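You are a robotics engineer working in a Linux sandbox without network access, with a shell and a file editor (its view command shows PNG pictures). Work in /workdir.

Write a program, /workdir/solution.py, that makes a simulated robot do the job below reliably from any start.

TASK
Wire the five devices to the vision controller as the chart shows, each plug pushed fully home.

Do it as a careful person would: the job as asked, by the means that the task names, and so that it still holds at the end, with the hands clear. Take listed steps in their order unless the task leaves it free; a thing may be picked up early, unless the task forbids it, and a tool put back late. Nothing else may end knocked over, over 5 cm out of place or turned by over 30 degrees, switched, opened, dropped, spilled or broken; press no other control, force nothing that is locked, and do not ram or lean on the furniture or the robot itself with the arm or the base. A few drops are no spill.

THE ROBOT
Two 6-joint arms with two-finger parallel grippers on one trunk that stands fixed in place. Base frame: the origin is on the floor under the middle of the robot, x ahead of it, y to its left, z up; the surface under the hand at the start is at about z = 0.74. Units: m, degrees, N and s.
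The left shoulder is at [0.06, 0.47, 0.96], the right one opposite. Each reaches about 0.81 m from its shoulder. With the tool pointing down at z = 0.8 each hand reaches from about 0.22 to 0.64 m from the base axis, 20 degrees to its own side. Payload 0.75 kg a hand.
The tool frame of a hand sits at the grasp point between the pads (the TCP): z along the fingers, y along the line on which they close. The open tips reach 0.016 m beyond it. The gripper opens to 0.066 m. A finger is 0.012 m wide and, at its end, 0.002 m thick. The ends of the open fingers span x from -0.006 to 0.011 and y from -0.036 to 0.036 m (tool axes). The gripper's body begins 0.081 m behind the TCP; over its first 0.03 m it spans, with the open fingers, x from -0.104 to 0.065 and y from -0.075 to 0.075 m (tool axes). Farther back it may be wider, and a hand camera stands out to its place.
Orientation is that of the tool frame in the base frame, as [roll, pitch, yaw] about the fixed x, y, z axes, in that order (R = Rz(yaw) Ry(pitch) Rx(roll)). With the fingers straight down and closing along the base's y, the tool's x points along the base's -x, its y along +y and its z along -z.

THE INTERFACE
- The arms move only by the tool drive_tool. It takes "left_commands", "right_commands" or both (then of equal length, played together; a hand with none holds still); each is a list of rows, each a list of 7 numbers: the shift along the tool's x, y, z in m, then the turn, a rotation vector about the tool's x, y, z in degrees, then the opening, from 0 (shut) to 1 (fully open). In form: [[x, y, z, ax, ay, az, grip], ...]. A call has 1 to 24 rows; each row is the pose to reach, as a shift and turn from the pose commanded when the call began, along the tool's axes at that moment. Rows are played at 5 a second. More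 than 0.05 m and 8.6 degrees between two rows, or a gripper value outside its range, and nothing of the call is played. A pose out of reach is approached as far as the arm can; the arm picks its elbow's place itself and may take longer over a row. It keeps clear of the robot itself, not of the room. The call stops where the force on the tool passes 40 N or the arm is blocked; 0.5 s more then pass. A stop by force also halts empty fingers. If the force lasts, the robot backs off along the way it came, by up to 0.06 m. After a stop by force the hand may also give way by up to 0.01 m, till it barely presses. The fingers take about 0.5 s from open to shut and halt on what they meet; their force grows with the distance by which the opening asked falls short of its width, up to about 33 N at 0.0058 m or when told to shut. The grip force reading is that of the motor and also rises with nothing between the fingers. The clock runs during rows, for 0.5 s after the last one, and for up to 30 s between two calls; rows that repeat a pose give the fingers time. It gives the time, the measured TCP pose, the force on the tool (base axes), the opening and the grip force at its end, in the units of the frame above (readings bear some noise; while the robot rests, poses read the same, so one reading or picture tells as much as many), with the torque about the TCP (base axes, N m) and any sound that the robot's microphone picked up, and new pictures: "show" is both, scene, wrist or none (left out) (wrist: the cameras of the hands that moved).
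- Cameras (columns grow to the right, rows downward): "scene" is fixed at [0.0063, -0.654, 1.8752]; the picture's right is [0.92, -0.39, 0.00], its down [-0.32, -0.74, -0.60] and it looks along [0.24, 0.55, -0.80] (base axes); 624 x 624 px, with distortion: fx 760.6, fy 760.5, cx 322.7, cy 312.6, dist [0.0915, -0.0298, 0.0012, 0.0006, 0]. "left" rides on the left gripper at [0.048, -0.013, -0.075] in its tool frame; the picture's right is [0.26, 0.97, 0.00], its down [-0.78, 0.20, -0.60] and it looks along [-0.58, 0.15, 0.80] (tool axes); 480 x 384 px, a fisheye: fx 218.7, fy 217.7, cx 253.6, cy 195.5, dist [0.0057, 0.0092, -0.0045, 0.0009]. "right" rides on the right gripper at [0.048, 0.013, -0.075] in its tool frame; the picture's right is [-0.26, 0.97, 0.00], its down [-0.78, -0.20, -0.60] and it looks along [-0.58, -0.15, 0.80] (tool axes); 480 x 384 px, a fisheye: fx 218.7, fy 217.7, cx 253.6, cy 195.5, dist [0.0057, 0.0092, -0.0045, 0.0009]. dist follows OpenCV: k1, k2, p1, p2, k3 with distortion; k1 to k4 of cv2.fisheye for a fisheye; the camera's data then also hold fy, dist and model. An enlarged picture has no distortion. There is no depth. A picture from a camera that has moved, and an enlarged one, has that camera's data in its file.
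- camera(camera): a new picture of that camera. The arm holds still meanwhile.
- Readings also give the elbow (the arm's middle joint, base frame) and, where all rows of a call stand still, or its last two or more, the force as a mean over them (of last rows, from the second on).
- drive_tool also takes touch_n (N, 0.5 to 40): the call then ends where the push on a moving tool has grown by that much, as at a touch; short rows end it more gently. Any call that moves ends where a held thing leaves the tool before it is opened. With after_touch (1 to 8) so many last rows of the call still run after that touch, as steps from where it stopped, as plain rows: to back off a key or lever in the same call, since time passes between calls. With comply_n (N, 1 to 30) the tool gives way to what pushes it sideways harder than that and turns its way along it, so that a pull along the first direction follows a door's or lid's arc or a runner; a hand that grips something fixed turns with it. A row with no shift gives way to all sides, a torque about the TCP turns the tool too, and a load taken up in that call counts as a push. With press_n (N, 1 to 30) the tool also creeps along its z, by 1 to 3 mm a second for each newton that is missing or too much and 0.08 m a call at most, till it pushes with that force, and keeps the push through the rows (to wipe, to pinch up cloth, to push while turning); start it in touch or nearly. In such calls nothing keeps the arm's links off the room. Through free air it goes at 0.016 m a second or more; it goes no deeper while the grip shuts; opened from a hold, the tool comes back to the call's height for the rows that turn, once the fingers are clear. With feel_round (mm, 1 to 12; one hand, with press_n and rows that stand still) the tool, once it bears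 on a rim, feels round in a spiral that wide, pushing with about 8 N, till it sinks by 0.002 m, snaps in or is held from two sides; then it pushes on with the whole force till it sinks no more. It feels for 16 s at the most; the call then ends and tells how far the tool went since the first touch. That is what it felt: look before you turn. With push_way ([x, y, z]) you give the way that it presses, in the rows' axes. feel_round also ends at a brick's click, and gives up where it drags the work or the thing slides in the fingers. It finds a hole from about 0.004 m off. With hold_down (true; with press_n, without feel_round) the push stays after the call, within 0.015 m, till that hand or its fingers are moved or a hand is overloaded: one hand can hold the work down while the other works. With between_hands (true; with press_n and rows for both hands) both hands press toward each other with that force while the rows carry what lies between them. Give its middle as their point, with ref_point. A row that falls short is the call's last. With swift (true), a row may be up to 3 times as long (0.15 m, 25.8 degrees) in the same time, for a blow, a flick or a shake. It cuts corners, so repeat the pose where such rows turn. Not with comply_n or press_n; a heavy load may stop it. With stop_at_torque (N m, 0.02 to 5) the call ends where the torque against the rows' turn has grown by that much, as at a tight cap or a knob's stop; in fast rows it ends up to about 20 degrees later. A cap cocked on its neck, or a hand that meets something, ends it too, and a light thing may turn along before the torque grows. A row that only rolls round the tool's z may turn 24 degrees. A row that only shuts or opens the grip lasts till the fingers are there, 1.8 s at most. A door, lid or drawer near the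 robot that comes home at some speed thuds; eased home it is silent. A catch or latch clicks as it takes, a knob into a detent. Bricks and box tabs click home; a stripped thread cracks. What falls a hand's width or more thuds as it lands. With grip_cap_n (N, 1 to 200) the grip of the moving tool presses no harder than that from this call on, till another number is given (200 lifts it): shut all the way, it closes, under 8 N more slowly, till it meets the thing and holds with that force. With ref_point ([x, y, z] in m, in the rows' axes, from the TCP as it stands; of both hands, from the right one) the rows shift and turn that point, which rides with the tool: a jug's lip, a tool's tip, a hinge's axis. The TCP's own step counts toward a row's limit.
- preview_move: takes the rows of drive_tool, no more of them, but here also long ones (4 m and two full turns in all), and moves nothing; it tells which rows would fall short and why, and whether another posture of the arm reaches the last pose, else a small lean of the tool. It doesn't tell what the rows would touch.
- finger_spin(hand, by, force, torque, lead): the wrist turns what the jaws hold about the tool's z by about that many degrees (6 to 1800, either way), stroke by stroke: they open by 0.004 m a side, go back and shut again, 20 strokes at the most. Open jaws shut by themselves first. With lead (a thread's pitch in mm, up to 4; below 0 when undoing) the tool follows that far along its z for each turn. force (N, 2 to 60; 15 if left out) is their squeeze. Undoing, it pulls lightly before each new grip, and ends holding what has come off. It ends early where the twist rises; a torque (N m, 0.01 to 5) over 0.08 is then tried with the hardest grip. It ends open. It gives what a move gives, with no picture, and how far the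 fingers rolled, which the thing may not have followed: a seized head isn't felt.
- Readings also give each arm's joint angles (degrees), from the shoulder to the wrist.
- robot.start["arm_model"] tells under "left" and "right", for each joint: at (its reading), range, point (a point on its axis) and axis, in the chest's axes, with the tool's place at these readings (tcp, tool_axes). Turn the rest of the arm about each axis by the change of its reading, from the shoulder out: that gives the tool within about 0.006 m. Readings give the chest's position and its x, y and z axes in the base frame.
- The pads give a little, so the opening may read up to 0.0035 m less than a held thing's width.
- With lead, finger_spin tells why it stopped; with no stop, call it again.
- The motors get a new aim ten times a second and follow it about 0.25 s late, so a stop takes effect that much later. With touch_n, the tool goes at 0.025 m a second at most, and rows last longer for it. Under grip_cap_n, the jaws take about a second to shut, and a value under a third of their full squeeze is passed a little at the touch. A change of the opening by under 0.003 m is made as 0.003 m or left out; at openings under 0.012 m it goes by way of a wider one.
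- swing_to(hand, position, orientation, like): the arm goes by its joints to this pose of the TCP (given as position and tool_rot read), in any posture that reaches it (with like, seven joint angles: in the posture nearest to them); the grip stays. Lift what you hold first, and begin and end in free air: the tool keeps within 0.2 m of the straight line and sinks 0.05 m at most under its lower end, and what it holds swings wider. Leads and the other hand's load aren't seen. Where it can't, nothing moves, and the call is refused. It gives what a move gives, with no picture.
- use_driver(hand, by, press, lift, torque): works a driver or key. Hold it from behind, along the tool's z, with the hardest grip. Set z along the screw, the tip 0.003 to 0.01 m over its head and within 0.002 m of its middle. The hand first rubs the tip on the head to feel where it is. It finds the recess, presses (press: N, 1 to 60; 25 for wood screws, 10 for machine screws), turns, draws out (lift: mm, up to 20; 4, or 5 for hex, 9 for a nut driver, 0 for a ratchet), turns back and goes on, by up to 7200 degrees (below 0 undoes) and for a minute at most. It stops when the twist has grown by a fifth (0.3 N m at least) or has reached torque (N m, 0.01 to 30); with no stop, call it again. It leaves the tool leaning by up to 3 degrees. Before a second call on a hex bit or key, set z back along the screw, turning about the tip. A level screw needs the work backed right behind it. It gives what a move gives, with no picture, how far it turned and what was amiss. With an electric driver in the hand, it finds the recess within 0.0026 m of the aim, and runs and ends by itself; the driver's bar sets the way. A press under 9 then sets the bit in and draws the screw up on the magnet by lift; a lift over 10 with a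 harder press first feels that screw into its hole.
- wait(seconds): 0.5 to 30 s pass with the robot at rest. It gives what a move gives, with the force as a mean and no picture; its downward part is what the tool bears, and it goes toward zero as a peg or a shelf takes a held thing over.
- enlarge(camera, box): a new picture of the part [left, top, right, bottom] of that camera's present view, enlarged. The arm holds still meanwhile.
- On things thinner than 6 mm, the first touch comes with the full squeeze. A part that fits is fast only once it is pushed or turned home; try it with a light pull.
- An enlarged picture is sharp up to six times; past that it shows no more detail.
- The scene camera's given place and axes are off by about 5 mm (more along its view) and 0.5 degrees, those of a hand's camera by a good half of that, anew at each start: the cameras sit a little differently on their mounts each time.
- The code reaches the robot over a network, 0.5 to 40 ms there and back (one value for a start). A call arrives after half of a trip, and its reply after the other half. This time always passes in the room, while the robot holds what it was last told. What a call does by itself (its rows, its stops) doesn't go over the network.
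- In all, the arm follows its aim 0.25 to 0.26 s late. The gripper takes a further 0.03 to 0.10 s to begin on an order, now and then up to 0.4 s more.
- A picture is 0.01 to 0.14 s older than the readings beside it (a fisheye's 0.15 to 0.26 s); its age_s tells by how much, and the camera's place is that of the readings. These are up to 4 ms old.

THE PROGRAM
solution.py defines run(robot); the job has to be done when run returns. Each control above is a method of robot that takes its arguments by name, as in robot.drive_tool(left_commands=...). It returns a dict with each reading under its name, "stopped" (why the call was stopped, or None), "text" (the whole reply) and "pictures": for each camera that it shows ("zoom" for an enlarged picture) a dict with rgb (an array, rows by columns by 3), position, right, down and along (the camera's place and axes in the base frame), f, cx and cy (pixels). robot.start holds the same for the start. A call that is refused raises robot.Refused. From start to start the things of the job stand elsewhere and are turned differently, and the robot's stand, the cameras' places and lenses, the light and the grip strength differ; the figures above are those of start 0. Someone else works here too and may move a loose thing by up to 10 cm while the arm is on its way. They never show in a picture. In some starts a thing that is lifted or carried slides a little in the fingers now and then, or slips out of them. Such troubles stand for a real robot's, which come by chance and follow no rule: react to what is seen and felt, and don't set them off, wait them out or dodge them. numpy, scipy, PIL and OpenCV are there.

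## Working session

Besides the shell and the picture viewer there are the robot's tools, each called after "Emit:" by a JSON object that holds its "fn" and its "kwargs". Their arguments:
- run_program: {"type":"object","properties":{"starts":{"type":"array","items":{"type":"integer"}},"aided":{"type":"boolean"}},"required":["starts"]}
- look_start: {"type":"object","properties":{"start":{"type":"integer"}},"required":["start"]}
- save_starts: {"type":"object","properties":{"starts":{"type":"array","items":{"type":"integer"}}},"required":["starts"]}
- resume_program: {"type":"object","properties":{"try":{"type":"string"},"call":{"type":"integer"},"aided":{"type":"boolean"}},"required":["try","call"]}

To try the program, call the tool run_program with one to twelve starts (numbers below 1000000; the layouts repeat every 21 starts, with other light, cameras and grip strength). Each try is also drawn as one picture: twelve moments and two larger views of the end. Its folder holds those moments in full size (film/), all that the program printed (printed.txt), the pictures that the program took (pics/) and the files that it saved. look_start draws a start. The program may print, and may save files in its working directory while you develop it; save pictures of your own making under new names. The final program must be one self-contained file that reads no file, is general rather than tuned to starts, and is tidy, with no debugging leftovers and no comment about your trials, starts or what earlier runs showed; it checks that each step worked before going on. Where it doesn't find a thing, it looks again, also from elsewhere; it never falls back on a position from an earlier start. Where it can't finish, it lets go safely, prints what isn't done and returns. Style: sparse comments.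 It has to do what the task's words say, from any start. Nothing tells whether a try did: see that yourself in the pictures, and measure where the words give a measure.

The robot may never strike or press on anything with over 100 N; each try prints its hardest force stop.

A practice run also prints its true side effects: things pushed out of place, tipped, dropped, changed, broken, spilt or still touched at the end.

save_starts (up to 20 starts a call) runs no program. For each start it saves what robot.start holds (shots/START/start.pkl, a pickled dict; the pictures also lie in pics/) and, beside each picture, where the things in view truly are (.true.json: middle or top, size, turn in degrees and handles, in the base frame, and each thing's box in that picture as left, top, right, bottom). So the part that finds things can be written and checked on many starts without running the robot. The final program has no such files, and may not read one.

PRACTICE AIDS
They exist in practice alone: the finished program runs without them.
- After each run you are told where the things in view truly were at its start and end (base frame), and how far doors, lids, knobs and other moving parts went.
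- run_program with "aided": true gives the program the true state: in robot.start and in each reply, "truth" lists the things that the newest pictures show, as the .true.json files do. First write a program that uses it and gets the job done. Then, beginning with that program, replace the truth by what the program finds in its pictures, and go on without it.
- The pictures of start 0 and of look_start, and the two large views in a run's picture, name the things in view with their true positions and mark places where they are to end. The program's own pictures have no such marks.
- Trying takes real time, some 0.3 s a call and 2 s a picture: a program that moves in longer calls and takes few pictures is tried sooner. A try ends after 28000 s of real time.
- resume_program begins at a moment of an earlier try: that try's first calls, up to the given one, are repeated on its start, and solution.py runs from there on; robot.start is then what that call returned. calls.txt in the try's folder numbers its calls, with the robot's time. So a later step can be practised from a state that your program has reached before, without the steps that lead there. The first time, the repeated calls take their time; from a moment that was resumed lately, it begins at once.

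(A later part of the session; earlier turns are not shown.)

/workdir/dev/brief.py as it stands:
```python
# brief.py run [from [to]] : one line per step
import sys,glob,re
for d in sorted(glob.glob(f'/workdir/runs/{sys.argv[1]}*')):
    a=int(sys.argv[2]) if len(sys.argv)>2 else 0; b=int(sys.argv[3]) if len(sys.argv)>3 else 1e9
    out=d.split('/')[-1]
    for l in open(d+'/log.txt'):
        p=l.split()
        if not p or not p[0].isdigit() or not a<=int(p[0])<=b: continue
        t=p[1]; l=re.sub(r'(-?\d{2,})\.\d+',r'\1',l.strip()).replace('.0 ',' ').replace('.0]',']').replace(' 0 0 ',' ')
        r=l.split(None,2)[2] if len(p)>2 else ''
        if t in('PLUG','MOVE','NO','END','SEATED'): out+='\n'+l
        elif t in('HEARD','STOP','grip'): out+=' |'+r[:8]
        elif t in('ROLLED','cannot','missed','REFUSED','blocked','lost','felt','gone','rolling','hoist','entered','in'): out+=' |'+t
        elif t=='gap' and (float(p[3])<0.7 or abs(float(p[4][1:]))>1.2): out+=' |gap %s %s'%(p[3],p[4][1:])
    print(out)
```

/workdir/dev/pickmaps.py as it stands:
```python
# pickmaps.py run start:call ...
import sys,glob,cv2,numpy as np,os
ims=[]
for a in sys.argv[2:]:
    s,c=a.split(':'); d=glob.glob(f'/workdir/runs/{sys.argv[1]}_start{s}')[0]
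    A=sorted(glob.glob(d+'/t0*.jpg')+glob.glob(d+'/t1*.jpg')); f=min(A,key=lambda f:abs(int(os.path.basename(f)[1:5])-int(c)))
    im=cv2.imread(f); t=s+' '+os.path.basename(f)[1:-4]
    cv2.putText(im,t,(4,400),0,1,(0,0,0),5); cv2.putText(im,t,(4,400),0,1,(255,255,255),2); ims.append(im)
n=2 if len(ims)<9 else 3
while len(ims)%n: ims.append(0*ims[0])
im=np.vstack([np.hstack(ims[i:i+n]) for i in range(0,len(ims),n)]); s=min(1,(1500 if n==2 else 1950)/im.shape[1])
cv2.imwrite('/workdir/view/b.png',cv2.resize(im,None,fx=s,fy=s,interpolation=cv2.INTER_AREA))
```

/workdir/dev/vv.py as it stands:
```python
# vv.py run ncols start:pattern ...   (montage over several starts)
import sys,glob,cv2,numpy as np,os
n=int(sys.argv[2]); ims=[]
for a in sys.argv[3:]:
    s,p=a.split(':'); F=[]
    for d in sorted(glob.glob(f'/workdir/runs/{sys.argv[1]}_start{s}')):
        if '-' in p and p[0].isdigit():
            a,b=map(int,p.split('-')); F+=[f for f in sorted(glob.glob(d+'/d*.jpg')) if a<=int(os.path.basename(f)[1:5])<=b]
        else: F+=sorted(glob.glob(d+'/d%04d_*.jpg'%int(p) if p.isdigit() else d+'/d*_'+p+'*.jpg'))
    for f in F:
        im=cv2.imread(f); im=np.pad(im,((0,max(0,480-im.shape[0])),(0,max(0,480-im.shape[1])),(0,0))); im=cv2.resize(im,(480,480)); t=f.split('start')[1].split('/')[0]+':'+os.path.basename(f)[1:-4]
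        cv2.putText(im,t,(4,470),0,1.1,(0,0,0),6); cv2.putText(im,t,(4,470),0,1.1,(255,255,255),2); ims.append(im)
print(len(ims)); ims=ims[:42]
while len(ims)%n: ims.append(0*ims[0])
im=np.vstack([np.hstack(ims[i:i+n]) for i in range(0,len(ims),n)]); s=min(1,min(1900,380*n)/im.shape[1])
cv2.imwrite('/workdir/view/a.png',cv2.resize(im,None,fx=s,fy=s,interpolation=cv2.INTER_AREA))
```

Emit:
{"fn": "run_program", "kwargs": {"starts": [0,7,8,11,2,4,14,15,16,17,18,19]}}

```text
start 0: the program ran to its end; ended at 800 s after 501 calls; force stops 0; side effects: none; picture: runs/021_start0/film.png
truly, at the start (base frame, m): green lead middle [0.24, -0.104, 0.743]; green plug middle [0.185, 0.074, 0.747], turned 11.0 degrees; green plug middle [0.229, 0.07, 0.747], turned 11.0 degrees; red lead middle [0.327, -0.289, 0.743]; red plug middle [0.373, -0.124, 0.746], turned -23.0 degrees; red plug middle [0.407, -0.151, 0.746], turned -23.0 degrees; yellow lead middle [0.264, 0.194, 0.743]; yellow plug middle [0.291, 0.037, 0.746], turned -170.0 degrees; yellow plug middle [0.33, 0.057, 0.746], turned -170.0 degrees; white lead middle [0.38, 0.204, 0.743]; white plug middle [0.381, 0.065, 0.746], turned -143.0 degrees; white plug middle [0.407, 0.1, 0.746], turned -143.0 degrees; blue lead middle [0.353, 0.351, 0.743]; blue plug middle [0.305, 0.197, 0.746], turned 170.0 degrees; blue plug middle [0.348, 0.201, 0.746], turned 170.0 degrees
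truly, at the end (base frame, m): green lead middle [0.443, 0.321, 0.78]; green plug middle [0.503, 0.425, 0.783], turned 90.0 degrees; green plug middle [0.503, 0.116, 0.782], turned -90.0 degrees; red lead middle [0.35, 0.19, 0.758]; red plug middle [0.5, 0.329, 0.782], turned -88.0 degrees; red plug middle [0.5, 0.072, 0.782], turned -90.0 degrees; yellow lead middle [0.358, 0.13, 0.757]; yellow plug middle [0.503, 0.028, 0.782], turned -91.0 degrees; yellow plug middle [0.503, 0.238, 0.782], turned -90.0 degrees; white lead middle [0.384, -0.044, 0.761]; white plug middle [0.501, -0.145, 0.782], turned -89.0 degrees; white plug middle [0.501, -0.017, 0.782], turned -87.0 degrees; blue lead middle [0.357, -0.17, 0.759]; blue plug middle [0.501, -0.28, 0.782], turned -90.0 degrees; blue plug middle [0.501, -0.061, 0.782], turned -88.0 degrees
All ten plugs are home.

start 7: the program ran to its end; ended at 991 s after 672 calls; force stops 0; side effects: monitor lead a on the floor; monitor lead b on the floor; picture: runs/021_start7/film.png
truly, at the start (base frame, m): green lead middle [0.22, -0.306, 0.743]; green plug middle [0.206, -0.12, 0.747], turned -2.0 degrees; green plug middle [0.247, -0.134, 0.747], turned -2.0 degrees; red lead middle [0.353, -0.178, 0.743]; red plug middle [0.307, -0.013, 0.746], turned 9.0 degrees; red plug middle [0.35, -0.018, 0.746], turned 9.0 degrees; yellow lead middle [0.317, 0.255, 0.743]; yellow plug middle [0.204, 0.138, 0.746], turned 143.0 degrees; yellow plug middle [0.245, 0.123, 0.746], turned 143.0 degrees; white lead middle [0.479, 0.228, 0.743]; white plug middle [0.436, 0.104, 0.746], turned 156.0 degrees; white plug middle [0.479, 0.098, 0.746], turned 156.0 degrees; blue lead middle [0.405, 0.171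, 0.744]; blue plug middle [0.396, 0.013, 0.746], turned -174.0 degrees; blue plug middle [0.437, 0.03, 0.746], turned -174.0 degrees
truly, at the end (base frame, m): green lead middle [0.345, 0.198, 0.759]; green plug middle [0.503, 0.375, 0.783], turned -91.0 degrees; green plug middle [0.503, 0.066, 0.782], turned -91.0 degrees; red lead middle [0.35, 0.163, 0.757]; red plug middle [0.5, 0.28, 0.782], turned -90.0 degrees; red plug middle [0.5, 0.022, 0.782], turned -89.0 degrees; yellow lead middle [0.358, 0.094, 0.757]; yellow plug middle [0.503, -0.022, 0.782], turned -91.0 degrees; yellow plug middle [0.503, 0.188, 0.782], turned -90.0 degrees; white lead middle [0.427, -0.163, 0.769]; white plug middle [0.501, -0.195, 0.782], turned -89.0 degrees; white plug middle [0.501, -0.066, 0.782], turned -89.0 degrees; blue lead middle [0.108, -0.165, 0.048]; blue plug middle [0.035, -0.218, 0.006], turned -92.0 degrees; blue plug middle [-0.027, -0.217, 0.051], turned -47.0 degrees
Not done: blue lead to the device's MONITOR socket; blue lead to the controller's MONITOR socket

start 8: the program ran to its end; ended at 1248 s after 808 calls; force stops 0; side effects: none; picture: runs/021_start8/film.png
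truly, at the start (base frame, m): green lead middle [0.301, -0.248, 0.744]; green plug middle [0.212, -0.084, 0.747], turned 22.0 degrees; green plug middle [0.257, -0.081, 0.747], turned 22.0 degrees; red lead middle [0.338, -0.311, 0.744]; red plug middle [0.367, -0.147, 0.746], turned -12.0 degrees; red plug middle [0.395, -0.157, 0.746], turned -13.0 degrees; yellow lead middle [0.422, 0.109, 0.743]; yellow plug middle [0.308, -0.007, 0.746], turned 143.0 degrees; yellow plug middle [0.349, -0.023, 0.746], turned 143.0 degrees; white lead middle [0.397, 0.177, 0.745]; white plug middle [0.444, 0.046, 0.746], turned -153.0 degrees; white plug middle [0.474, 0.076, 0.746], turned -150.0 degrees; blue lead middle [0.279, 0.219, 0.743]; blue plug middle [0.283, 0.056, 0.746], turned -173.0 degrees; blue plug middle [0.322, 0.076, 0.746], turned -165.0 degrees
truly, at the end (base frame, m): green lead middle [0.36, 0.215, 0.76]; green plug middle [0.503, 0.066, 0.782], turned -90.0 degrees; green plug middle [0.503, 0.375, 0.782], turned -90.0 degrees; red lead middle [0.393, 0.076, 0.762]; red plug middle [0.501, 0.28, 0.782], turned -91.0 degrees; red plug middle [0.501, 0.022, 0.782], turned -89.0 degrees; yellow lead middle [0.445, 0.025, 0.772]; yellow plug middle [0.503, 0.187, 0.782], turned -88.0 degrees; yellow plug middle [0.503, -0.021, 0.782], turned -93.0 degrees; white lead middle [0.376, -0.123, 0.755]; white plug middle [0.501, -0.195, 0.781], turned -90.0 degrees; white plug middle [0.501, -0.066, 0.782], turned -90.0 degrees; blue lead middle [0.401, -0.156, 0.777]; blue plug middle [0.501, -0.329, 0.782], turned -93.0 degrees; blue plug middle [0.501, -0.111, 0.783], turned -89.0 degrees
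All ten plugs are home.

start 11: the program ran to its end; ended at 1580 s after 965 calls; force stops 0; side effects: none; picture: runs/021_start11/film.png
truly, at the start (base frame, m): green lead middle [0.263, -0.258, 0.743]; green plug middle [0.188, -0.088, 0.747], turned 17.0 degrees; green plug middle [0.232, -0.086, 0.747], turned 17.0 degrees; red lead middle [0.483, -0.301, 0.743]; red plug middle [0.451, -0.143, 0.746], turned 23.0 degrees; red plug middle [0.494, -0.137, 0.746], turned 23.0 degrees; yellow lead middle [0.338, 0.177, 0.743]; yellow plug middle [0.353, 0.017, 0.746], turned -166.0 degrees; yellow plug middle [0.393, 0.034, 0.746], turned -168.0 degrees; white lead middle [0.342, 0.235, 0.746]; white plug middle [0.404, 0.113, 0.747], turned -144.0 degrees; white plug middle [0.435, 0.144, 0.746], turned -145.0 degrees; blue lead middle [0.268, 0.169, 0.744]; blue plug middle [0.237, 0.007, 0.746], turned 176.0 degrees; blue plug middle [0.281, 0.022, 0.746], turned 178.0 degrees
truly, at the end (base frame, m): green lead middle [0.364, 0.223, 0.759]; green plug middle [0.503, 0.066, 0.782], turned -91.0 degrees; green plug middle [0.503, 0.375, 0.783], turned -89.0 degrees; red lead middle [0.416, 0.189, 0.767]; red plug middle [0.501, 0.281, 0.782], turned -92.0 degrees; red plug middle [0.5, 0.022, 0.782], turned -88.0 degrees; yellow lead middle [0.361, 0.059, 0.757]; yellow plug middle [0.503, -0.022, 0.782], turned -90.0 degrees; yellow plug middle [0.503, 0.188, 0.782], turned -90.0 degrees; white lead middle [0.419, -0.064, 0.769]; white plug middle [0.501, -0.195, 0.782], turned -92.0 degrees; white plug middle [0.501, -0.067, 0.782], turned -89.0 degrees; blue lead middle [0.306, -0.103, 0.75]; blue plug middle [0.112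, -0.036, 0.704], turned 76.0 degrees; blue plug middle [0.401, -0.22, 0.751], turned -38.0 degrees
Not done: blue lead to the device's MONITOR socket; blue lead to the controller's MONITOR socket

start 2: the program ran to its end; ended at 1157 s after 736 calls; force stops 0; side effects: none; picture: runs/021_start2/film.png
truly, at the start (base frame, m): green lead middle [0.367, -0.121, 0.743]; green plug middle [0.294, 0.05, 0.747], turned 13.0 degrees; green plug middle [0.338, 0.052, 0.747], turned 16.0 degrees; red lead middle [0.465, -0.219, 0.745]; red plug middle [0.372, -0.12, 0.747], turned -100.0 degrees; red plug middle [0.449, -0.061, 0.747], turned 173.0 degrees; yellow lead middle [0.306, 0.252, 0.744]; yellow plug middle [0.195, 0.131, 0.746], turned 145.0 degrees; yellow plug middle [0.236, 0.12, 0.746], turned 148.0 degrees; white lead middle [0.415, 0.232, 0.744]; white plug middle [0.392, 0.097, 0.746], turned 176.0 degrees; white plug middle [0.433, 0.103, 0.746], turned 178.0 degrees; blue lead middle [0.366, 0.321, 0.745]; blue plug middle [0.325, 0.158, 0.746], turned 166.0 degrees; blue plug middle [0.363, 0.179, 0.746], turned 168.0 degrees
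truly, at the end (base frame, m): green lead middle [0.365, 0.271, 0.756]; green plug middle [0.503, 0.475, 0.782], turned -89.0 degrees; green plug middle [0.503, 0.165, 0.782], turned -87.0 degrees; red lead middle [0.473, 0.228, 0.759]; red plug middle [0.5, 0.38, 0.782], turned 89.0 degrees; red plug middle [0.5, 0.123, 0.781], turned 86.0 degrees; yellow lead middle [0.452, 0.135, 0.769]; yellow plug middle [0.503, 0.078, 0.782], turned -91.0 degrees; yellow plug middle [0.503, 0.288, 0.782], turned -89.0 degrees; white lead middle [0.41, 0.024, 0.765]; white plug middle [0.501, 0.035, 0.782], turned 88.0 degrees; white plug middle [0.501, -0.094, 0.782], turned 87.0 degrees; blue lead middle [0.422, -0.031, 0.773]; blue plug middle [0.501, -0.23, 0.782], turned -91.0 degrees; blue plug middle [0.501, -0.01, 0.782], turned -91.0 degrees
All ten plugs are home.

start 4: the program ran to its end; ended at 761 s after 462 calls; force stops 0; side effects: none; picture: runs/021_start4/film.png
truly, at the start (base frame, m): green lead middle [0.312, -0.182, 0.743]; green plug middle [0.332, 0.002, 0.747], turned -10.0 degrees; green plug middle [0.37, -0.017, 0.747], turned -12.0 degrees; red lead middle [0.431, -0.145, 0.744]; red plug middle [0.433, 0.026, 0.746], turned 180.0 degrees; red plug middle [0.476, 0.003, 0.747], turned 163.0 degrees; yellow lead middle [0.248, 0.355, 0.743]; yellow plug middle [0.212, 0.197, 0.746], turned 174.0 degrees; yellow plug middle [0.255, 0.205, 0.746], turned 174.0 degrees; white lead middle [0.426, 0.266, 0.743]; white plug middle [0.448, 0.128, 0.746], turned -163.0 degrees; white plug middle [0.484, 0.152, 0.746], turned -163.0 degrees; blue lead middle [0.335, 0.238, 0.743]; blue plug middle [0.317, 0.077, 0.746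], turned -179.0 degrees; blue plug middle [0.358, 0.09, 0.746], turned -179.0 degrees
truly, at the end (base frame, m): green lead middle [0.343, 0.213, 0.759]; green plug middle [0.503, 0.375, 0.782], turned -90.0 degrees; green plug middle [0.503, 0.066, 0.782], turned -90.0 degrees; red lead middle [0.368, 0.148, 0.76]; red plug middle [0.501, 0.28, 0.782], turned 90.0 degrees; red plug middle [0.501, 0.022, 0.781], turned 90.0 degrees; yellow lead middle [0.357, 0.088, 0.76]; yellow plug middle [0.503, -0.022, 0.782], turned -90.0 degrees; yellow plug middle [0.503, 0.188, 0.782], turned -90.0 degrees; white lead middle [0.373, -0.124, 0.761]; white plug middle [0.501, -0.195, 0.782], turned -91.0 degrees; white plug middle [0.501, -0.067, 0.782], turned -89.0 degrees; blue lead middle [0.465, -0.185, 0.784]; blue plug middle [0.501, -0.331, 0.782], turned -89.0 degrees; blue plug middle [0.501, -0.11, 0.782], turned -88.0 degrees
All ten plugs are home.

start 14: the program ran to its end; ended at 882 s after 546 calls; force stops 0; side effects: none; picture: runs/021_start14/film.png
truly, at the start (base frame, m): green lead middle [0.382, -0.218, 0.743]; green plug middle [0.25, -0.087, 0.747], turned 39.0 degrees; green plug middle [0.29, -0.07, 0.747], turned 39.0 degrees; red lead middle [0.423, -0.124, 0.744]; red plug middle [0.434, 0.046, 0.746], turned -11.0 degrees; red plug middle [0.473, 0.03, 0.746], turned -9.0 degrees; yellow lead middle [0.288, 0.307, 0.743]; yellow plug middle [0.231, 0.155, 0.746], turned 167.0 degrees; yellow plug middle [0.275, 0.157, 0.746], turned 167.0 degrees; white lead middle [0.462, 0.299, 0.743]; white plug middle [0.444, 0.161, 0.746], turned -179.0 degrees; white plug middle [0.486, 0.174, 0.746], turned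 -179.0 degrees; blue lead middle [0.439, 0.191, 0.747]; blue plug middle [0.345, 0.063, 0.746], turned 148.0 degrees; blue plug middle [0.387, 0.051, 0.746], turned 148.0 degrees
truly, at the end (base frame, m): green lead middle [0.343, 0.208, 0.756]; green plug middle [0.504, 0.375, 0.782], turned -90.0 degrees; green plug middle [0.503, 0.066, 0.782], turned -90.0 degrees; red lead middle [0.37, 0.103, 0.758]; red plug middle [0.501, 0.279, 0.782], turned -88.0 degrees; red plug middle [0.5, 0.023, 0.782], turned 84.0 degrees; yellow lead middle [0.357, 0.086, 0.763]; yellow plug middle [0.503, -0.022, 0.782], turned -91.0 degrees; yellow plug middle [0.503, 0.188, 0.782], turned -90.0 degrees; white lead middle [0.375, -0.118, 0.759]; white plug middle [0.501, -0.195, 0.782], turned -92.0 degrees; white plug middle [0.501, -0.067, 0.782], turned -88.0 degrees; blue lead middle [0.37, -0.188, 0.78]; blue plug middle [0.501, -0.11, 0.782], turned 89.0 degrees; blue plug middle [0.501, -0.33, 0.782], turned -91.0 degrees
All ten plugs are home.

start 15: the program ran to its end; ended at 1104 s after 732 calls; force stops 0; side effects: none; picture: runs/021_start15/film.png
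truly, at the start (base frame, m): green lead middle [0.254, -0.208, 0.743]; green plug middle [0.263, -0.022, 0.747], turned -8.0 degrees; green plug middle [0.302, -0.041, 0.747], turned -12.0 degrees; red lead middle [0.324, -0.213, 0.744]; red plug middle [0.407, -0.063, 0.746], turned -35.0 degrees; red plug middle [0.434, -0.097, 0.746], turned -36.0 degrees; yellow lead middle [0.319, 0.189, 0.746]; yellow plug middle [0.339, 0.031, 0.746], turned -174.0 degrees; yellow plug middle [0.379, 0.05, 0.746], turned -173.0 degrees; white lead middle [0.399, 0.205, 0.745]; white plug middle [0.427, 0.07, 0.746], turned -160.0 degrees; white plug middle [0.464, 0.093, 0.746], turned -161.0 degrees; blue lead middle [0.369, 0.259, 0.743]; blue plug middle [0.292, 0.115, 0.746], turned 160.0 degrees; blue plug middle [0.334, 0.115, 0.746], turned 163.0 degrees
truly, at the end (base frame, m): green lead middle [0.415, 0.174, 0.775]; green plug middle [0.503, 0.424, 0.782], turned -88.0 degrees; green plug middle [0.503, 0.116, 0.782], turned -88.0 degrees; red lead middle [0.35, 0.199, 0.756]; red plug middle [0.501, 0.33, 0.782], turned -89.0 degrees; red plug middle [0.501, 0.073, 0.782], turned -92.0 degrees; yellow lead middle [0.361, 0.128, 0.758]; yellow plug middle [0.503, 0.028, 0.782], turned -91.0 degrees; yellow plug middle [0.503, 0.238, 0.782], turned -90.0 degrees; white lead middle [0.412, -0.012, 0.77]; white plug middle [0.501, -0.144, 0.782], turned -92.0 degrees; white plug middle [0.501, -0.016, 0.782], turned -90.0 degrees; blue lead middle [0.358, -0.149, 0.759]; blue plug middle [0.501, -0.28, 0.782], turned -91.0 degrees; blue plug middle [0.501, -0.061, 0.782], turned -88.0 degrees
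All ten plugs are home.

start 16: the program ran to its end; ended at 1789 s after 934 calls; force stops 3, the hardest at 40 N; side effects: none; picture: runs/021_start16/film.png
truly, at the start (base frame, m): green lead middle [0.345, -0.221, 0.743]; green plug middle [0.364, -0.073, 0.747], turned 36.0 degrees; green plug middle [0.406, -0.058, 0.747], turned 36.0 degrees; red lead middle [0.379, -0.243, 0.751]; red plug middle [0.39, -0.219, 0.747], turned 29.0 degrees; red plug middle [0.433, -0.209, 0.746], turned 29.0 degrees; yellow lead middle [0.268, 0.206, 0.745]; yellow plug middle [0.205, 0.068, 0.746], turned 171.0 degrees; yellow plug middle [0.249, 0.046, 0.747], turned 170.0 degrees; white lead middle [0.486, 0.172, 0.743]; white plug middle [0.445, 0.046, 0.746], turned 157.0 degrees; white plug middle [0.488, 0.04, 0.746], turned 157.0 degrees; blue lead middle [0.288, 0.174, 0.744]; blue plug middle [0.288, 0.014, 0.746], turned -176.0 degrees; blue plug middle [0.329, 0.027, 0.746], turned -172.0 degrees
truly, at the end (base frame, m): green lead middle [0.451, 0.153, 0.769]; green plug middle [0.503, 0.374, 0.782], turned -88.0 degrees; green plug middle [0.503, 0.066, 0.782], turned -91.0 degrees; red lead middle [0.43, -0.024, 0.768]; red plug middle [0.457, -0.064, 0.747], turned -135.0 degrees; red plug middle [0.5, 0.022, 0.783], turned -90.0 degrees; yellow lead middle [0.426, 0.071, 0.77]; yellow plug middle [0.503, -0.022, 0.782], turned -90.0 degrees; yellow plug middle [0.503, 0.187, 0.782], turned 77.0 degrees; white lead middle [0.441, -0.086, 0.768]; white plug middle [0.501, -0.195, 0.782], turned -91.0 degrees; white plug middle [0.501, -0.066, 0.782], turned -90.0 degrees; blue lead middle [0.448, -0.12, 0.78]; blue plug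 middle [0.501, -0.329, 0.782], turned -94.0 degrees; blue plug middle [0.501, -0.109, 0.782], turned -92.0 degrees
Not done: red lead to the device's LIGHT socket

start 17: the program ran to its end; ended at 1312 s after 804 calls; force stops 1, the hardest at 40 N; side effects: none; picture: runs/021_start17/film.png
truly, at the start (base frame, m): green lead middle [0.349, -0.229, 0.743]; green plug middle [0.232, -0.084, 0.747], turned 33.0 degrees; green plug middle [0.274, -0.072, 0.747], turned 33.0 degrees; red lead middle [0.472, -0.291, 0.744]; red plug middle [0.434, -0.132, 0.746], turned 20.0 degrees; red plug middle [0.478, -0.129, 0.746], turned 20.0 degrees; yellow lead middle [0.32, 0.139, 0.747]; yellow plug middle [0.222, 0.006, 0.746], turned 154.0 degrees; yellow plug middle [0.268, 0.002, 0.748], turned 150.0 degrees; white lead middle [0.35, 0.153, 0.746]; white plug middle [0.354, 0.013, 0.746], turned -172.0 degrees; white plug middle [0.391, 0.033, 0.746], turned -170.0 degrees; blue lead middle [0.359, 0.225, 0.745]; blue plug middle [0.278, 0.086, 0.747], turned 162.0 degrees; blue plug middle [0.323, 0.078, 0.746], turned 159.0 degrees
truly, at the end (base frame, m): green lead middle [0.431, 0.183, 0.755]; green plug middle [0.503, 0.066, 0.782], turned -91.0 degrees; green plug middle [0.503, 0.375, 0.782], turned -90.0 degrees; red lead middle [0.498, 0.102, 0.769]; red plug middle [0.5, 0.022, 0.783], turned -90.0 degrees; red plug middle [0.501, 0.28, 0.782], turned -90.0 degrees; yellow lead middle [0.431, 0.007, 0.772]; yellow plug middle [0.503, -0.023, 0.782], turned -89.0 degrees; yellow plug middle [0.503, 0.187, 0.782], turned -90.0 degrees; white lead middle [0.366, -0.167, 0.774]; white plug middle [0.501, -0.195,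 0.782], turned -91.0 degrees; white plug middle [0.283, -0.278, 0.749], turned 41.0 degrees; blue lead middle [0.465, -0.206, 0.767]; blue plug middle [0.501, -0.33, 0.782], turned -90.0 degrees; blue plug middle [0.501, -0.11, 0.782], turned 89.0 degrees
Not done: white lead to the controller's READER socket

start 18: the program ran to its end; ended at 1274 s after 781 calls; force stops 1, the hardest at 213 N; side effects: none; picture: runs/021_start18/film.png
truly, at the start (base frame, m): green lead middle [0.281, -0.26, 0.744]; green plug middle [0.201, -0.094, 0.747], turned 14.0 degrees; green plug middle [0.244, -0.089, 0.747], turned 15.0 degrees; red lead middle [0.347, -0.271, 0.743]; red plug middle [0.349, -0.099, 0.746], turned -8.0 degrees; red plug middle [0.39, -0.116, 0.746], turned -8.0 degrees; yellow lead middle [0.258, 0.172, 0.743]; yellow plug middle [0.189, 0.025, 0.746], turned 162.0 degrees; yellow plug middle [0.232, 0.024, 0.746], turned 162.0 degrees; white lead middle [0.375, 0.181, 0.745]; white plug middle [0.38, 0.042, 0.746], turned -173.0 degrees; white plug middle [0.417, 0.062, 0.746], turned -170.0 degrees; blue lead middle [0.344, 0.201, 0.743]; blue plug middle [0.28, 0.042, 0.746], turned 163.0 degrees; blue plug middle [0.317, 0.065, 0.746], turned 160.0 degrees; wiring chart middle [0.774, -0.024, 0.903], turned -81.0 degrees
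truly, at the end (base frame, m): green lead middle [0.384, 0.191, 0.763]; green plug middle [0.371, 0.026, 0.748], turned 78.0 degrees; green plug middle [0.503, 0.375, 0.782], turned -90.0 degrees; red lead middle [0.352, 0.157, 0.754]; red plug middle [0.501, 0.28, 0.781], turned -90.0 degrees; red plug middle [0.5, 0.023, 0.783], turned -94.0 degrees; yellow lead middle [0.359, 0.09, 0.755]; yellow plug middle [0.503, -0.022, 0.782], turned -90.0 degrees; yellow plug middle [0.503, 0.188, 0.782], turned -90.0 degrees; white lead middle [0.411, -0.095, 0.759]; white plug middle [0.501, -0.195, 0.782], turned -90.0 degrees; white plug middle [0.501, -0.067, 0.782], turned -88.0 degrees; blue lead middle [0.455, -0.157, 0.775]; blue plug middle [0.501, -0.33, 0.782], turned -90.0 degrees; blue plug middle [0.501, -0.11, 0.782], turned -90.0 degrees
Not done: green lead to the controller's CAMERA socket

start 19: the program ran to its end; ended at 1009 s after 614 calls; force stops 0; side effects: none; picture: runs/021_start19/film.png
truly, at the start (base frame, m): green lead middle [0.315, -0.333, 0.743]; green plug middle [0.23, -0.167, 0.747], turned 21.0 degrees; green plug middle [0.274, -0.163, 0.747], turned 21.0 degrees; red lead middle [0.438, -0.339, 0.743]; red plug middle [0.406, -0.171, 0.746], turned 4.0 degrees; red plug middle [0.449, -0.18, 0.746], turned 4.0 degrees; yellow lead middle [0.366, 0.364, 0.743]; yellow plug middle [0.319, 0.209, 0.746], turned 171.0 degrees; yellow plug middle [0.363, 0.214, 0.746], turned 171.0 degrees; white lead middle [0.451, 0.335, 0.743]; white plug middle [0.459, 0.196, 0.746], turned -168.0 degrees; white plug middle [0.498, 0.216, 0.746], turned -168.0 degrees; blue lead middle [0.383, 0.092, 0.743];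 blue plug middle [0.269, -0.017, 0.746], turned 142.0 degrees; blue plug middle [0.309, -0.034, 0.746], turned 142.0 degrees
truly, at the end (base frame, m): green lead middle [0.343, 0.214, 0.759]; green plug middle [0.503, 0.375, 0.782], turned -90.0 degrees; green plug middle [0.503, 0.066, 0.782], turned -90.0 degrees; red lead middle [0.357, 0.131, 0.759]; red plug middle [0.5, 0.28, 0.782], turned -90.0 degrees; red plug middle [0.5, 0.023, 0.782], turned -93.0 degrees; yellow lead middle [0.358, 0.096, 0.76]; yellow plug middle [0.503, -0.022, 0.782], turned -90.0 degrees; yellow plug middle [0.503, 0.188, 0.782], turned -91.0 degrees; white lead middle [0.374, -0.125, 0.76]; white plug middle [0.501, -0.195, 0.782], turned -92.0 degrees; white plug middle [0.501, -0.067, 0.782], turned -88.0 degrees; blue lead middle [0.448, -0.204, 0.761]; blue plug middle [0.501, -0.33, 0.783], turned -90.0 degrees; blue plug middle [0.501, -0.111, 0.782], turned -88.0 degrees
All ten plugs are home.
```

```bash
cd /workdir && python3 dev/brief.py 021_start18; python3 dev/brief.py 021_start7 0 400; python3 dev/brief.py 021_start11 | grep -v -E "green|yellow"
```

```text
021_start18
40 MOVE white left -0.195 [385 29 -80] (0.016, 0) [20 0] to [315 -90 -77] |16
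55 PLUG white right -0.195 [310 -93 -90] (0.016, 0) [25 0 -0] |16 |missed |snap |felt
99 MOVE white right -0.066 [503 -197 -70] (0.038, 0.0) [20 10] to [420 -240 -76] |6.2 |right st
118 PLUG white right -0.066 [439 -267 -80] (0.016, 0) [30 0 -0] |16 |snap |felt
146 PLUG red right 0.022 [394 -99 80] (0.016, 0) [30 0 15] |11 |snap
174 MOVE red right 0.28 [304 -71 80] (0.016, 0) [20 0] to [300 120 70] |11
190 PLUG red left 0.28 [300 119 70] (0.016, 0) [20 0 0] |11 |snap
217 PLUG blue right -0.11 [243 0.5 160] (0.016, 0) [30 0 -0] |19 |missed |missed |snap |felt
271 PLUG blue right -0.33 [249 22 -150] (0.016, 0) [20 -10 -0] |20 |snap
305 PLUG yellow left 0.188 [228 16 -110] (0.016, 0) [25 -10 0] |11 |snap
335 MOVE yellow left -0.022 [207 78 -106] cord 0.025 [20 -20] to [271 -32 -62] |3.1
352 PLUG yellow right -0.022 [294 -94 -70] (0.016, 0) [25 0 -0] |11 |snap
380 MOVE green right 0.375 [202 -80 100] (0.038, 0.0) [10 30] to [285 45 78] |6.2
395 PLUG green left 0.375 [209 -55 150] (0.016, 0) [20 10 0] |14 |entered |gap 0.962 -3.8 |snap
446 PLUG green left 0.066 [249 41 -160] (0.016, 0) [30 0 0] |12 |ROLLED |rolling |thud
465 MOVE green left 0.066 [228 85 -133] tow 0.125 [10 -10] to [390 315 -117] |3.3
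481 PLUG green left 0.066 [359 174 -70] (0.016, 0) [35 0 0] |13 |ROLLED |rolling
497 PLUG green left 0.066 [293 160 -110] (0.016, 0) [30 0 0] |13 |ROLLED |rolling
515 PLUG green left 0.066 [416 102 -50] (0.016, 0) [20 0 0] |13 |ROLLED |rolling
531 PLUG green left 0.066 [400 106 -50] (0.021, 0) [20 0 0] |13 |ROLLED |rolling
546 MOVE green left 0.066 [329 44 -50] (0.023, 0.004) [10 0] to [390 30 -27] |12 |ROLLED |rolling
561 PLUG green left 0.066 [296 -14 -60] (0.016, 0) [20 0 0] |12 |ROLLED |rolling
576 PLUG green left 0.066 [316 -40 -50] (0.016, 0) [25 0 0] |13 |ROLLED |rolling
591 PLUG green left 0.066 [305 -95 -60] (0.016, 0) [25 0 0] |12 |ROLLED |rolling
606 PLUG green left 0.066 [334 -78 -50] (0.016, 0) [25 0 0] |13 |ROLLED |rolling
621 PLUG green left 0.066 [289 -86 -60] (0.021, 0) [25 -10 0] |13 |ROLLED |rolling
636 PLUG green left 0.066 [339 -83 -50] (0.016, 0) [30 0 0] |12 |ROLLED |rolling
651 PLUG green left 0.066 [363 -109 -50] (0.016, 0) [30 0 0] |13 |ROLLED |rolling
666 PLUG green left 0.066 [329 -115 -60] (0.016, 0) [30 0 0] |13 |ROLLED |rolling
681 PLUG green left 0.066 [293 -132 -60] (0.016, 0) [30 -10 0] |13 |ROLLED |rolling
696 PLUG green left 0.066 [325 -100 -50] (0.016, 0) [30 0 0] |13 |ROLLED |rolling
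713 PLUG green left 0.066 [353 -9.6 -20] (0.016, 0) [30 0 0] |12 |ROLLED |rolling |gap 0.9 -2.1 |gap 0.673 0.2
779 SEATED 9 {'green': 18, 'red': 0, 'yellow': 0, 'white': 0, 'blue': 0}
781 END real 2.59e+03 cpu 179
021_start7
44 MOVE white left -0.195 [426 89 -120] (0.016, 0.004) [10 0] to [270 -75 -150] |16
61 PLUG white right -0.195 [279 -80 -130] (0.016, 0) [25 10 -0] |17 |felt |snap
94 PLUG white right -0.066 [480 106 60] (0.016, 0) [35 -10 -0] |17 |felt |snap
126 PLUG red right 0.022 [353 -4.1 90] (0.016, 0) [30 0 15] |11 |right st
143 PLUG red right 0.022 [358 2.6 90] (0.016, 0) [30 0 15] |11 |snap
174 PLUG red left 0.28 [301 55 70] (0.016, 0) [20 0 0] |11 |snap
206 MOVE blue left -0.33 [401 -3.1 -70] (0.016, 0) [20 0] to [360 -90 -78] |blocked
212 MOVE blue right -0.11 [445 -112 -100] (0.016, 0) [0 0] to [420 -180 -101] |22 |ROLLED |rolling
234 PLUG blue right -0.11 [297 -203 90] (0.016, 0) [30 0 -0] |10 |ROLLED |rolling
256 PLUG blue right -0.33 [287 -172 100] (0.016, 0) [20 0 -0] |10 |ROLLED |rolling
277 PLUG blue right -0.11 [329 -162 90] (0.016, 0) [30 0 -0] |10 |ROLLED |rolling
298 PLUG blue right -0.11 [318 -114 100] (0.016, 0) [30 0 -0] |10 |ROLLED |rolling
319 PLUG blue right -0.11 [311 -56 90] (0.016, 0) [25 0 -0] |10 |ROLLED |rolling
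340 PLUG blue right -0.11 [336 -86 80] (0.016, 0) [25 0 -0] |10 |ROLLED |rolling
362 PLUG blue right -0.33 [390 -155 70] (0.016, 0) [20 0 -0] |10 |ROLLED |rolling
380 MOVE yellow left 0.188 [248 118 -130] (0.016, 0.004) [10 0] to [300 120 -116] |11
395 PLUG yellow left 0.188 [299 122 -120] (0.016, 0) [25 0 0]
021_start11
40 MOVE white left -0.195 [411 106 -50] (0.016, 0) [10 0] to [330 -75 -81] |16
55 PLUG white right -0.195 [327 -74 -90] (0.016, 0) [20 0 -0] |17 |felt |snap
86 MOVE white left -0.066 [501 42 -20] (0.016, 0) [30 0] to [420 -105 -63] |17 |left sto
102 PLUG white right -0.066 [496 94 20] (0.016, 0) [40 10 -0] |17 |missed |felt |snap
147 MOVE red right 0.28 [442 -123 110] (0.016, 0) [20 0] to [285 60 151] |11
163 PLUG red left 0.28 [285 67 140] (0.016, 0) [20 0 0] |11 |snap
192 PLUG red right 0.022 [445 -153 -70] (0.016, 0) [30 0 15] |11 |felt |entered |gap 0.919 -4.5 |gap 0 0.0 |gap 0 0.0 |gap 0 0.0
242 PLUG red left 0.022 [370 -113 -120] (0.016, 0) [30 10 0] |11 |snap
274 PLUG blue right -0.11 [344 -89 -110] (0.016, 0) [25 0 -0] |19
293 PLUG blue right -0.11 [286 -72 180] (0.016, 0) [25 0 -0] |22 |ROLLED |rolling |right st
311 PLUG blue right -0.11 [329 -106 -140] (0.016, 0) [30 10 -0] |22 |ROLLED |rolling
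330 MOVE blue right -0.33 [287 -8.8 40] (0.016, 0) [10 0] to [330 -15 22] |10 |ROLLED |rolling
345 PLUG blue right -0.33 [313 -3.3 20] (0.016, 0) [20 0 -0] |11 |ROLLED |rolling
366 PLUG blue right -0.33 [317 21 10] (0.016, 0) [20 0 -0] |10 |ROLLED |rolling
389 PLUG blue right -0.33 [329 -20 -20] (0.016, 0) [20 0 -0] |11 |ROLLED |rolling
412 PLUG blue right -0.11 [288 -74 80] (0.016, 0) [20 0 -0] |22 |ROLLED |rolling
433 PLUG blue right -0.11 [295 -123 70] (0.016, 0) [30 10 -0] |22 |ROLLED |rolling
526 MOVE white left -0.066 [465 238 120] (0.016, 0) [0 -10] to [285 -75 -70] |gone
533 MOVE white left -0.066 [463 148 53] tow 0.065 [10 0] to [285 45 47] |gone
541 MOVE white left -0.066 [450 132 53] tow 0.085 [10 0] to [285 15 51] |1.9
557 MOVE white right -0.066 [355 64 52] cord 0.015 [20 0] to [368 -77 -12] |2.9
574 PLUG white right -0.066 [413 -109 -30] (0.016, 0) [30 0 -0] |16 |snap |felt
748 PLUG blue right -0.11 [333 -57 60] (0.016, 0) [20 0 -0] |22 |ROLLED
769 PLUG blue right -0.11 [385 -132 70] (0.016, 0) [25 0 -0] |22 |ROLLED
790 PLUG blue right -0.11 [418 -169 50] (0.016, 0) [20 0 -0] |22 |ROLLED |rolling
812 PLUG blue right -0.11 [376 -176 30] (0.016, 0) [35 0 -0] |22 |ROLLED |rolling
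833 PLUG blue right -0.11 [336 -177 10] (0.016, 0) [30 0 -0] |22 |ROLLED |rolling
854 PLUG blue right -0.11 [326 -181 10] (0.016, 0) [30 0 -0] |22 |ROLLED |rolling
875 PLUG blue right -0.33 [336 -180 20] (0.016, 0.004) [20 0 -0] |22 |ROLLED |rolling
896 PLUG blue right -0.33 [326 -108 50] (0.016, 0) [20 0 -0] |22 |ROLLED |rolling
919 PLUG blue right -0.11 [400 -179 70] (0.021, 0) [30 0 -0] |22 |ROLLED
965 END real 3.37e+03 cpu 287
```

```bash
cd /workdir && python3 dev/pickmaps.py 021 18:380 18:395 18:446 18:481 18:591 18:713 7:206 7:212 7:234 7:298 7:380 7:395 11:274 11:293 11:311 11:345 11:412 11:790; python3 dev/vv.py 021 6 7:212-232 11:274-310 11:412-420 11:790-800
```

```text
11
```

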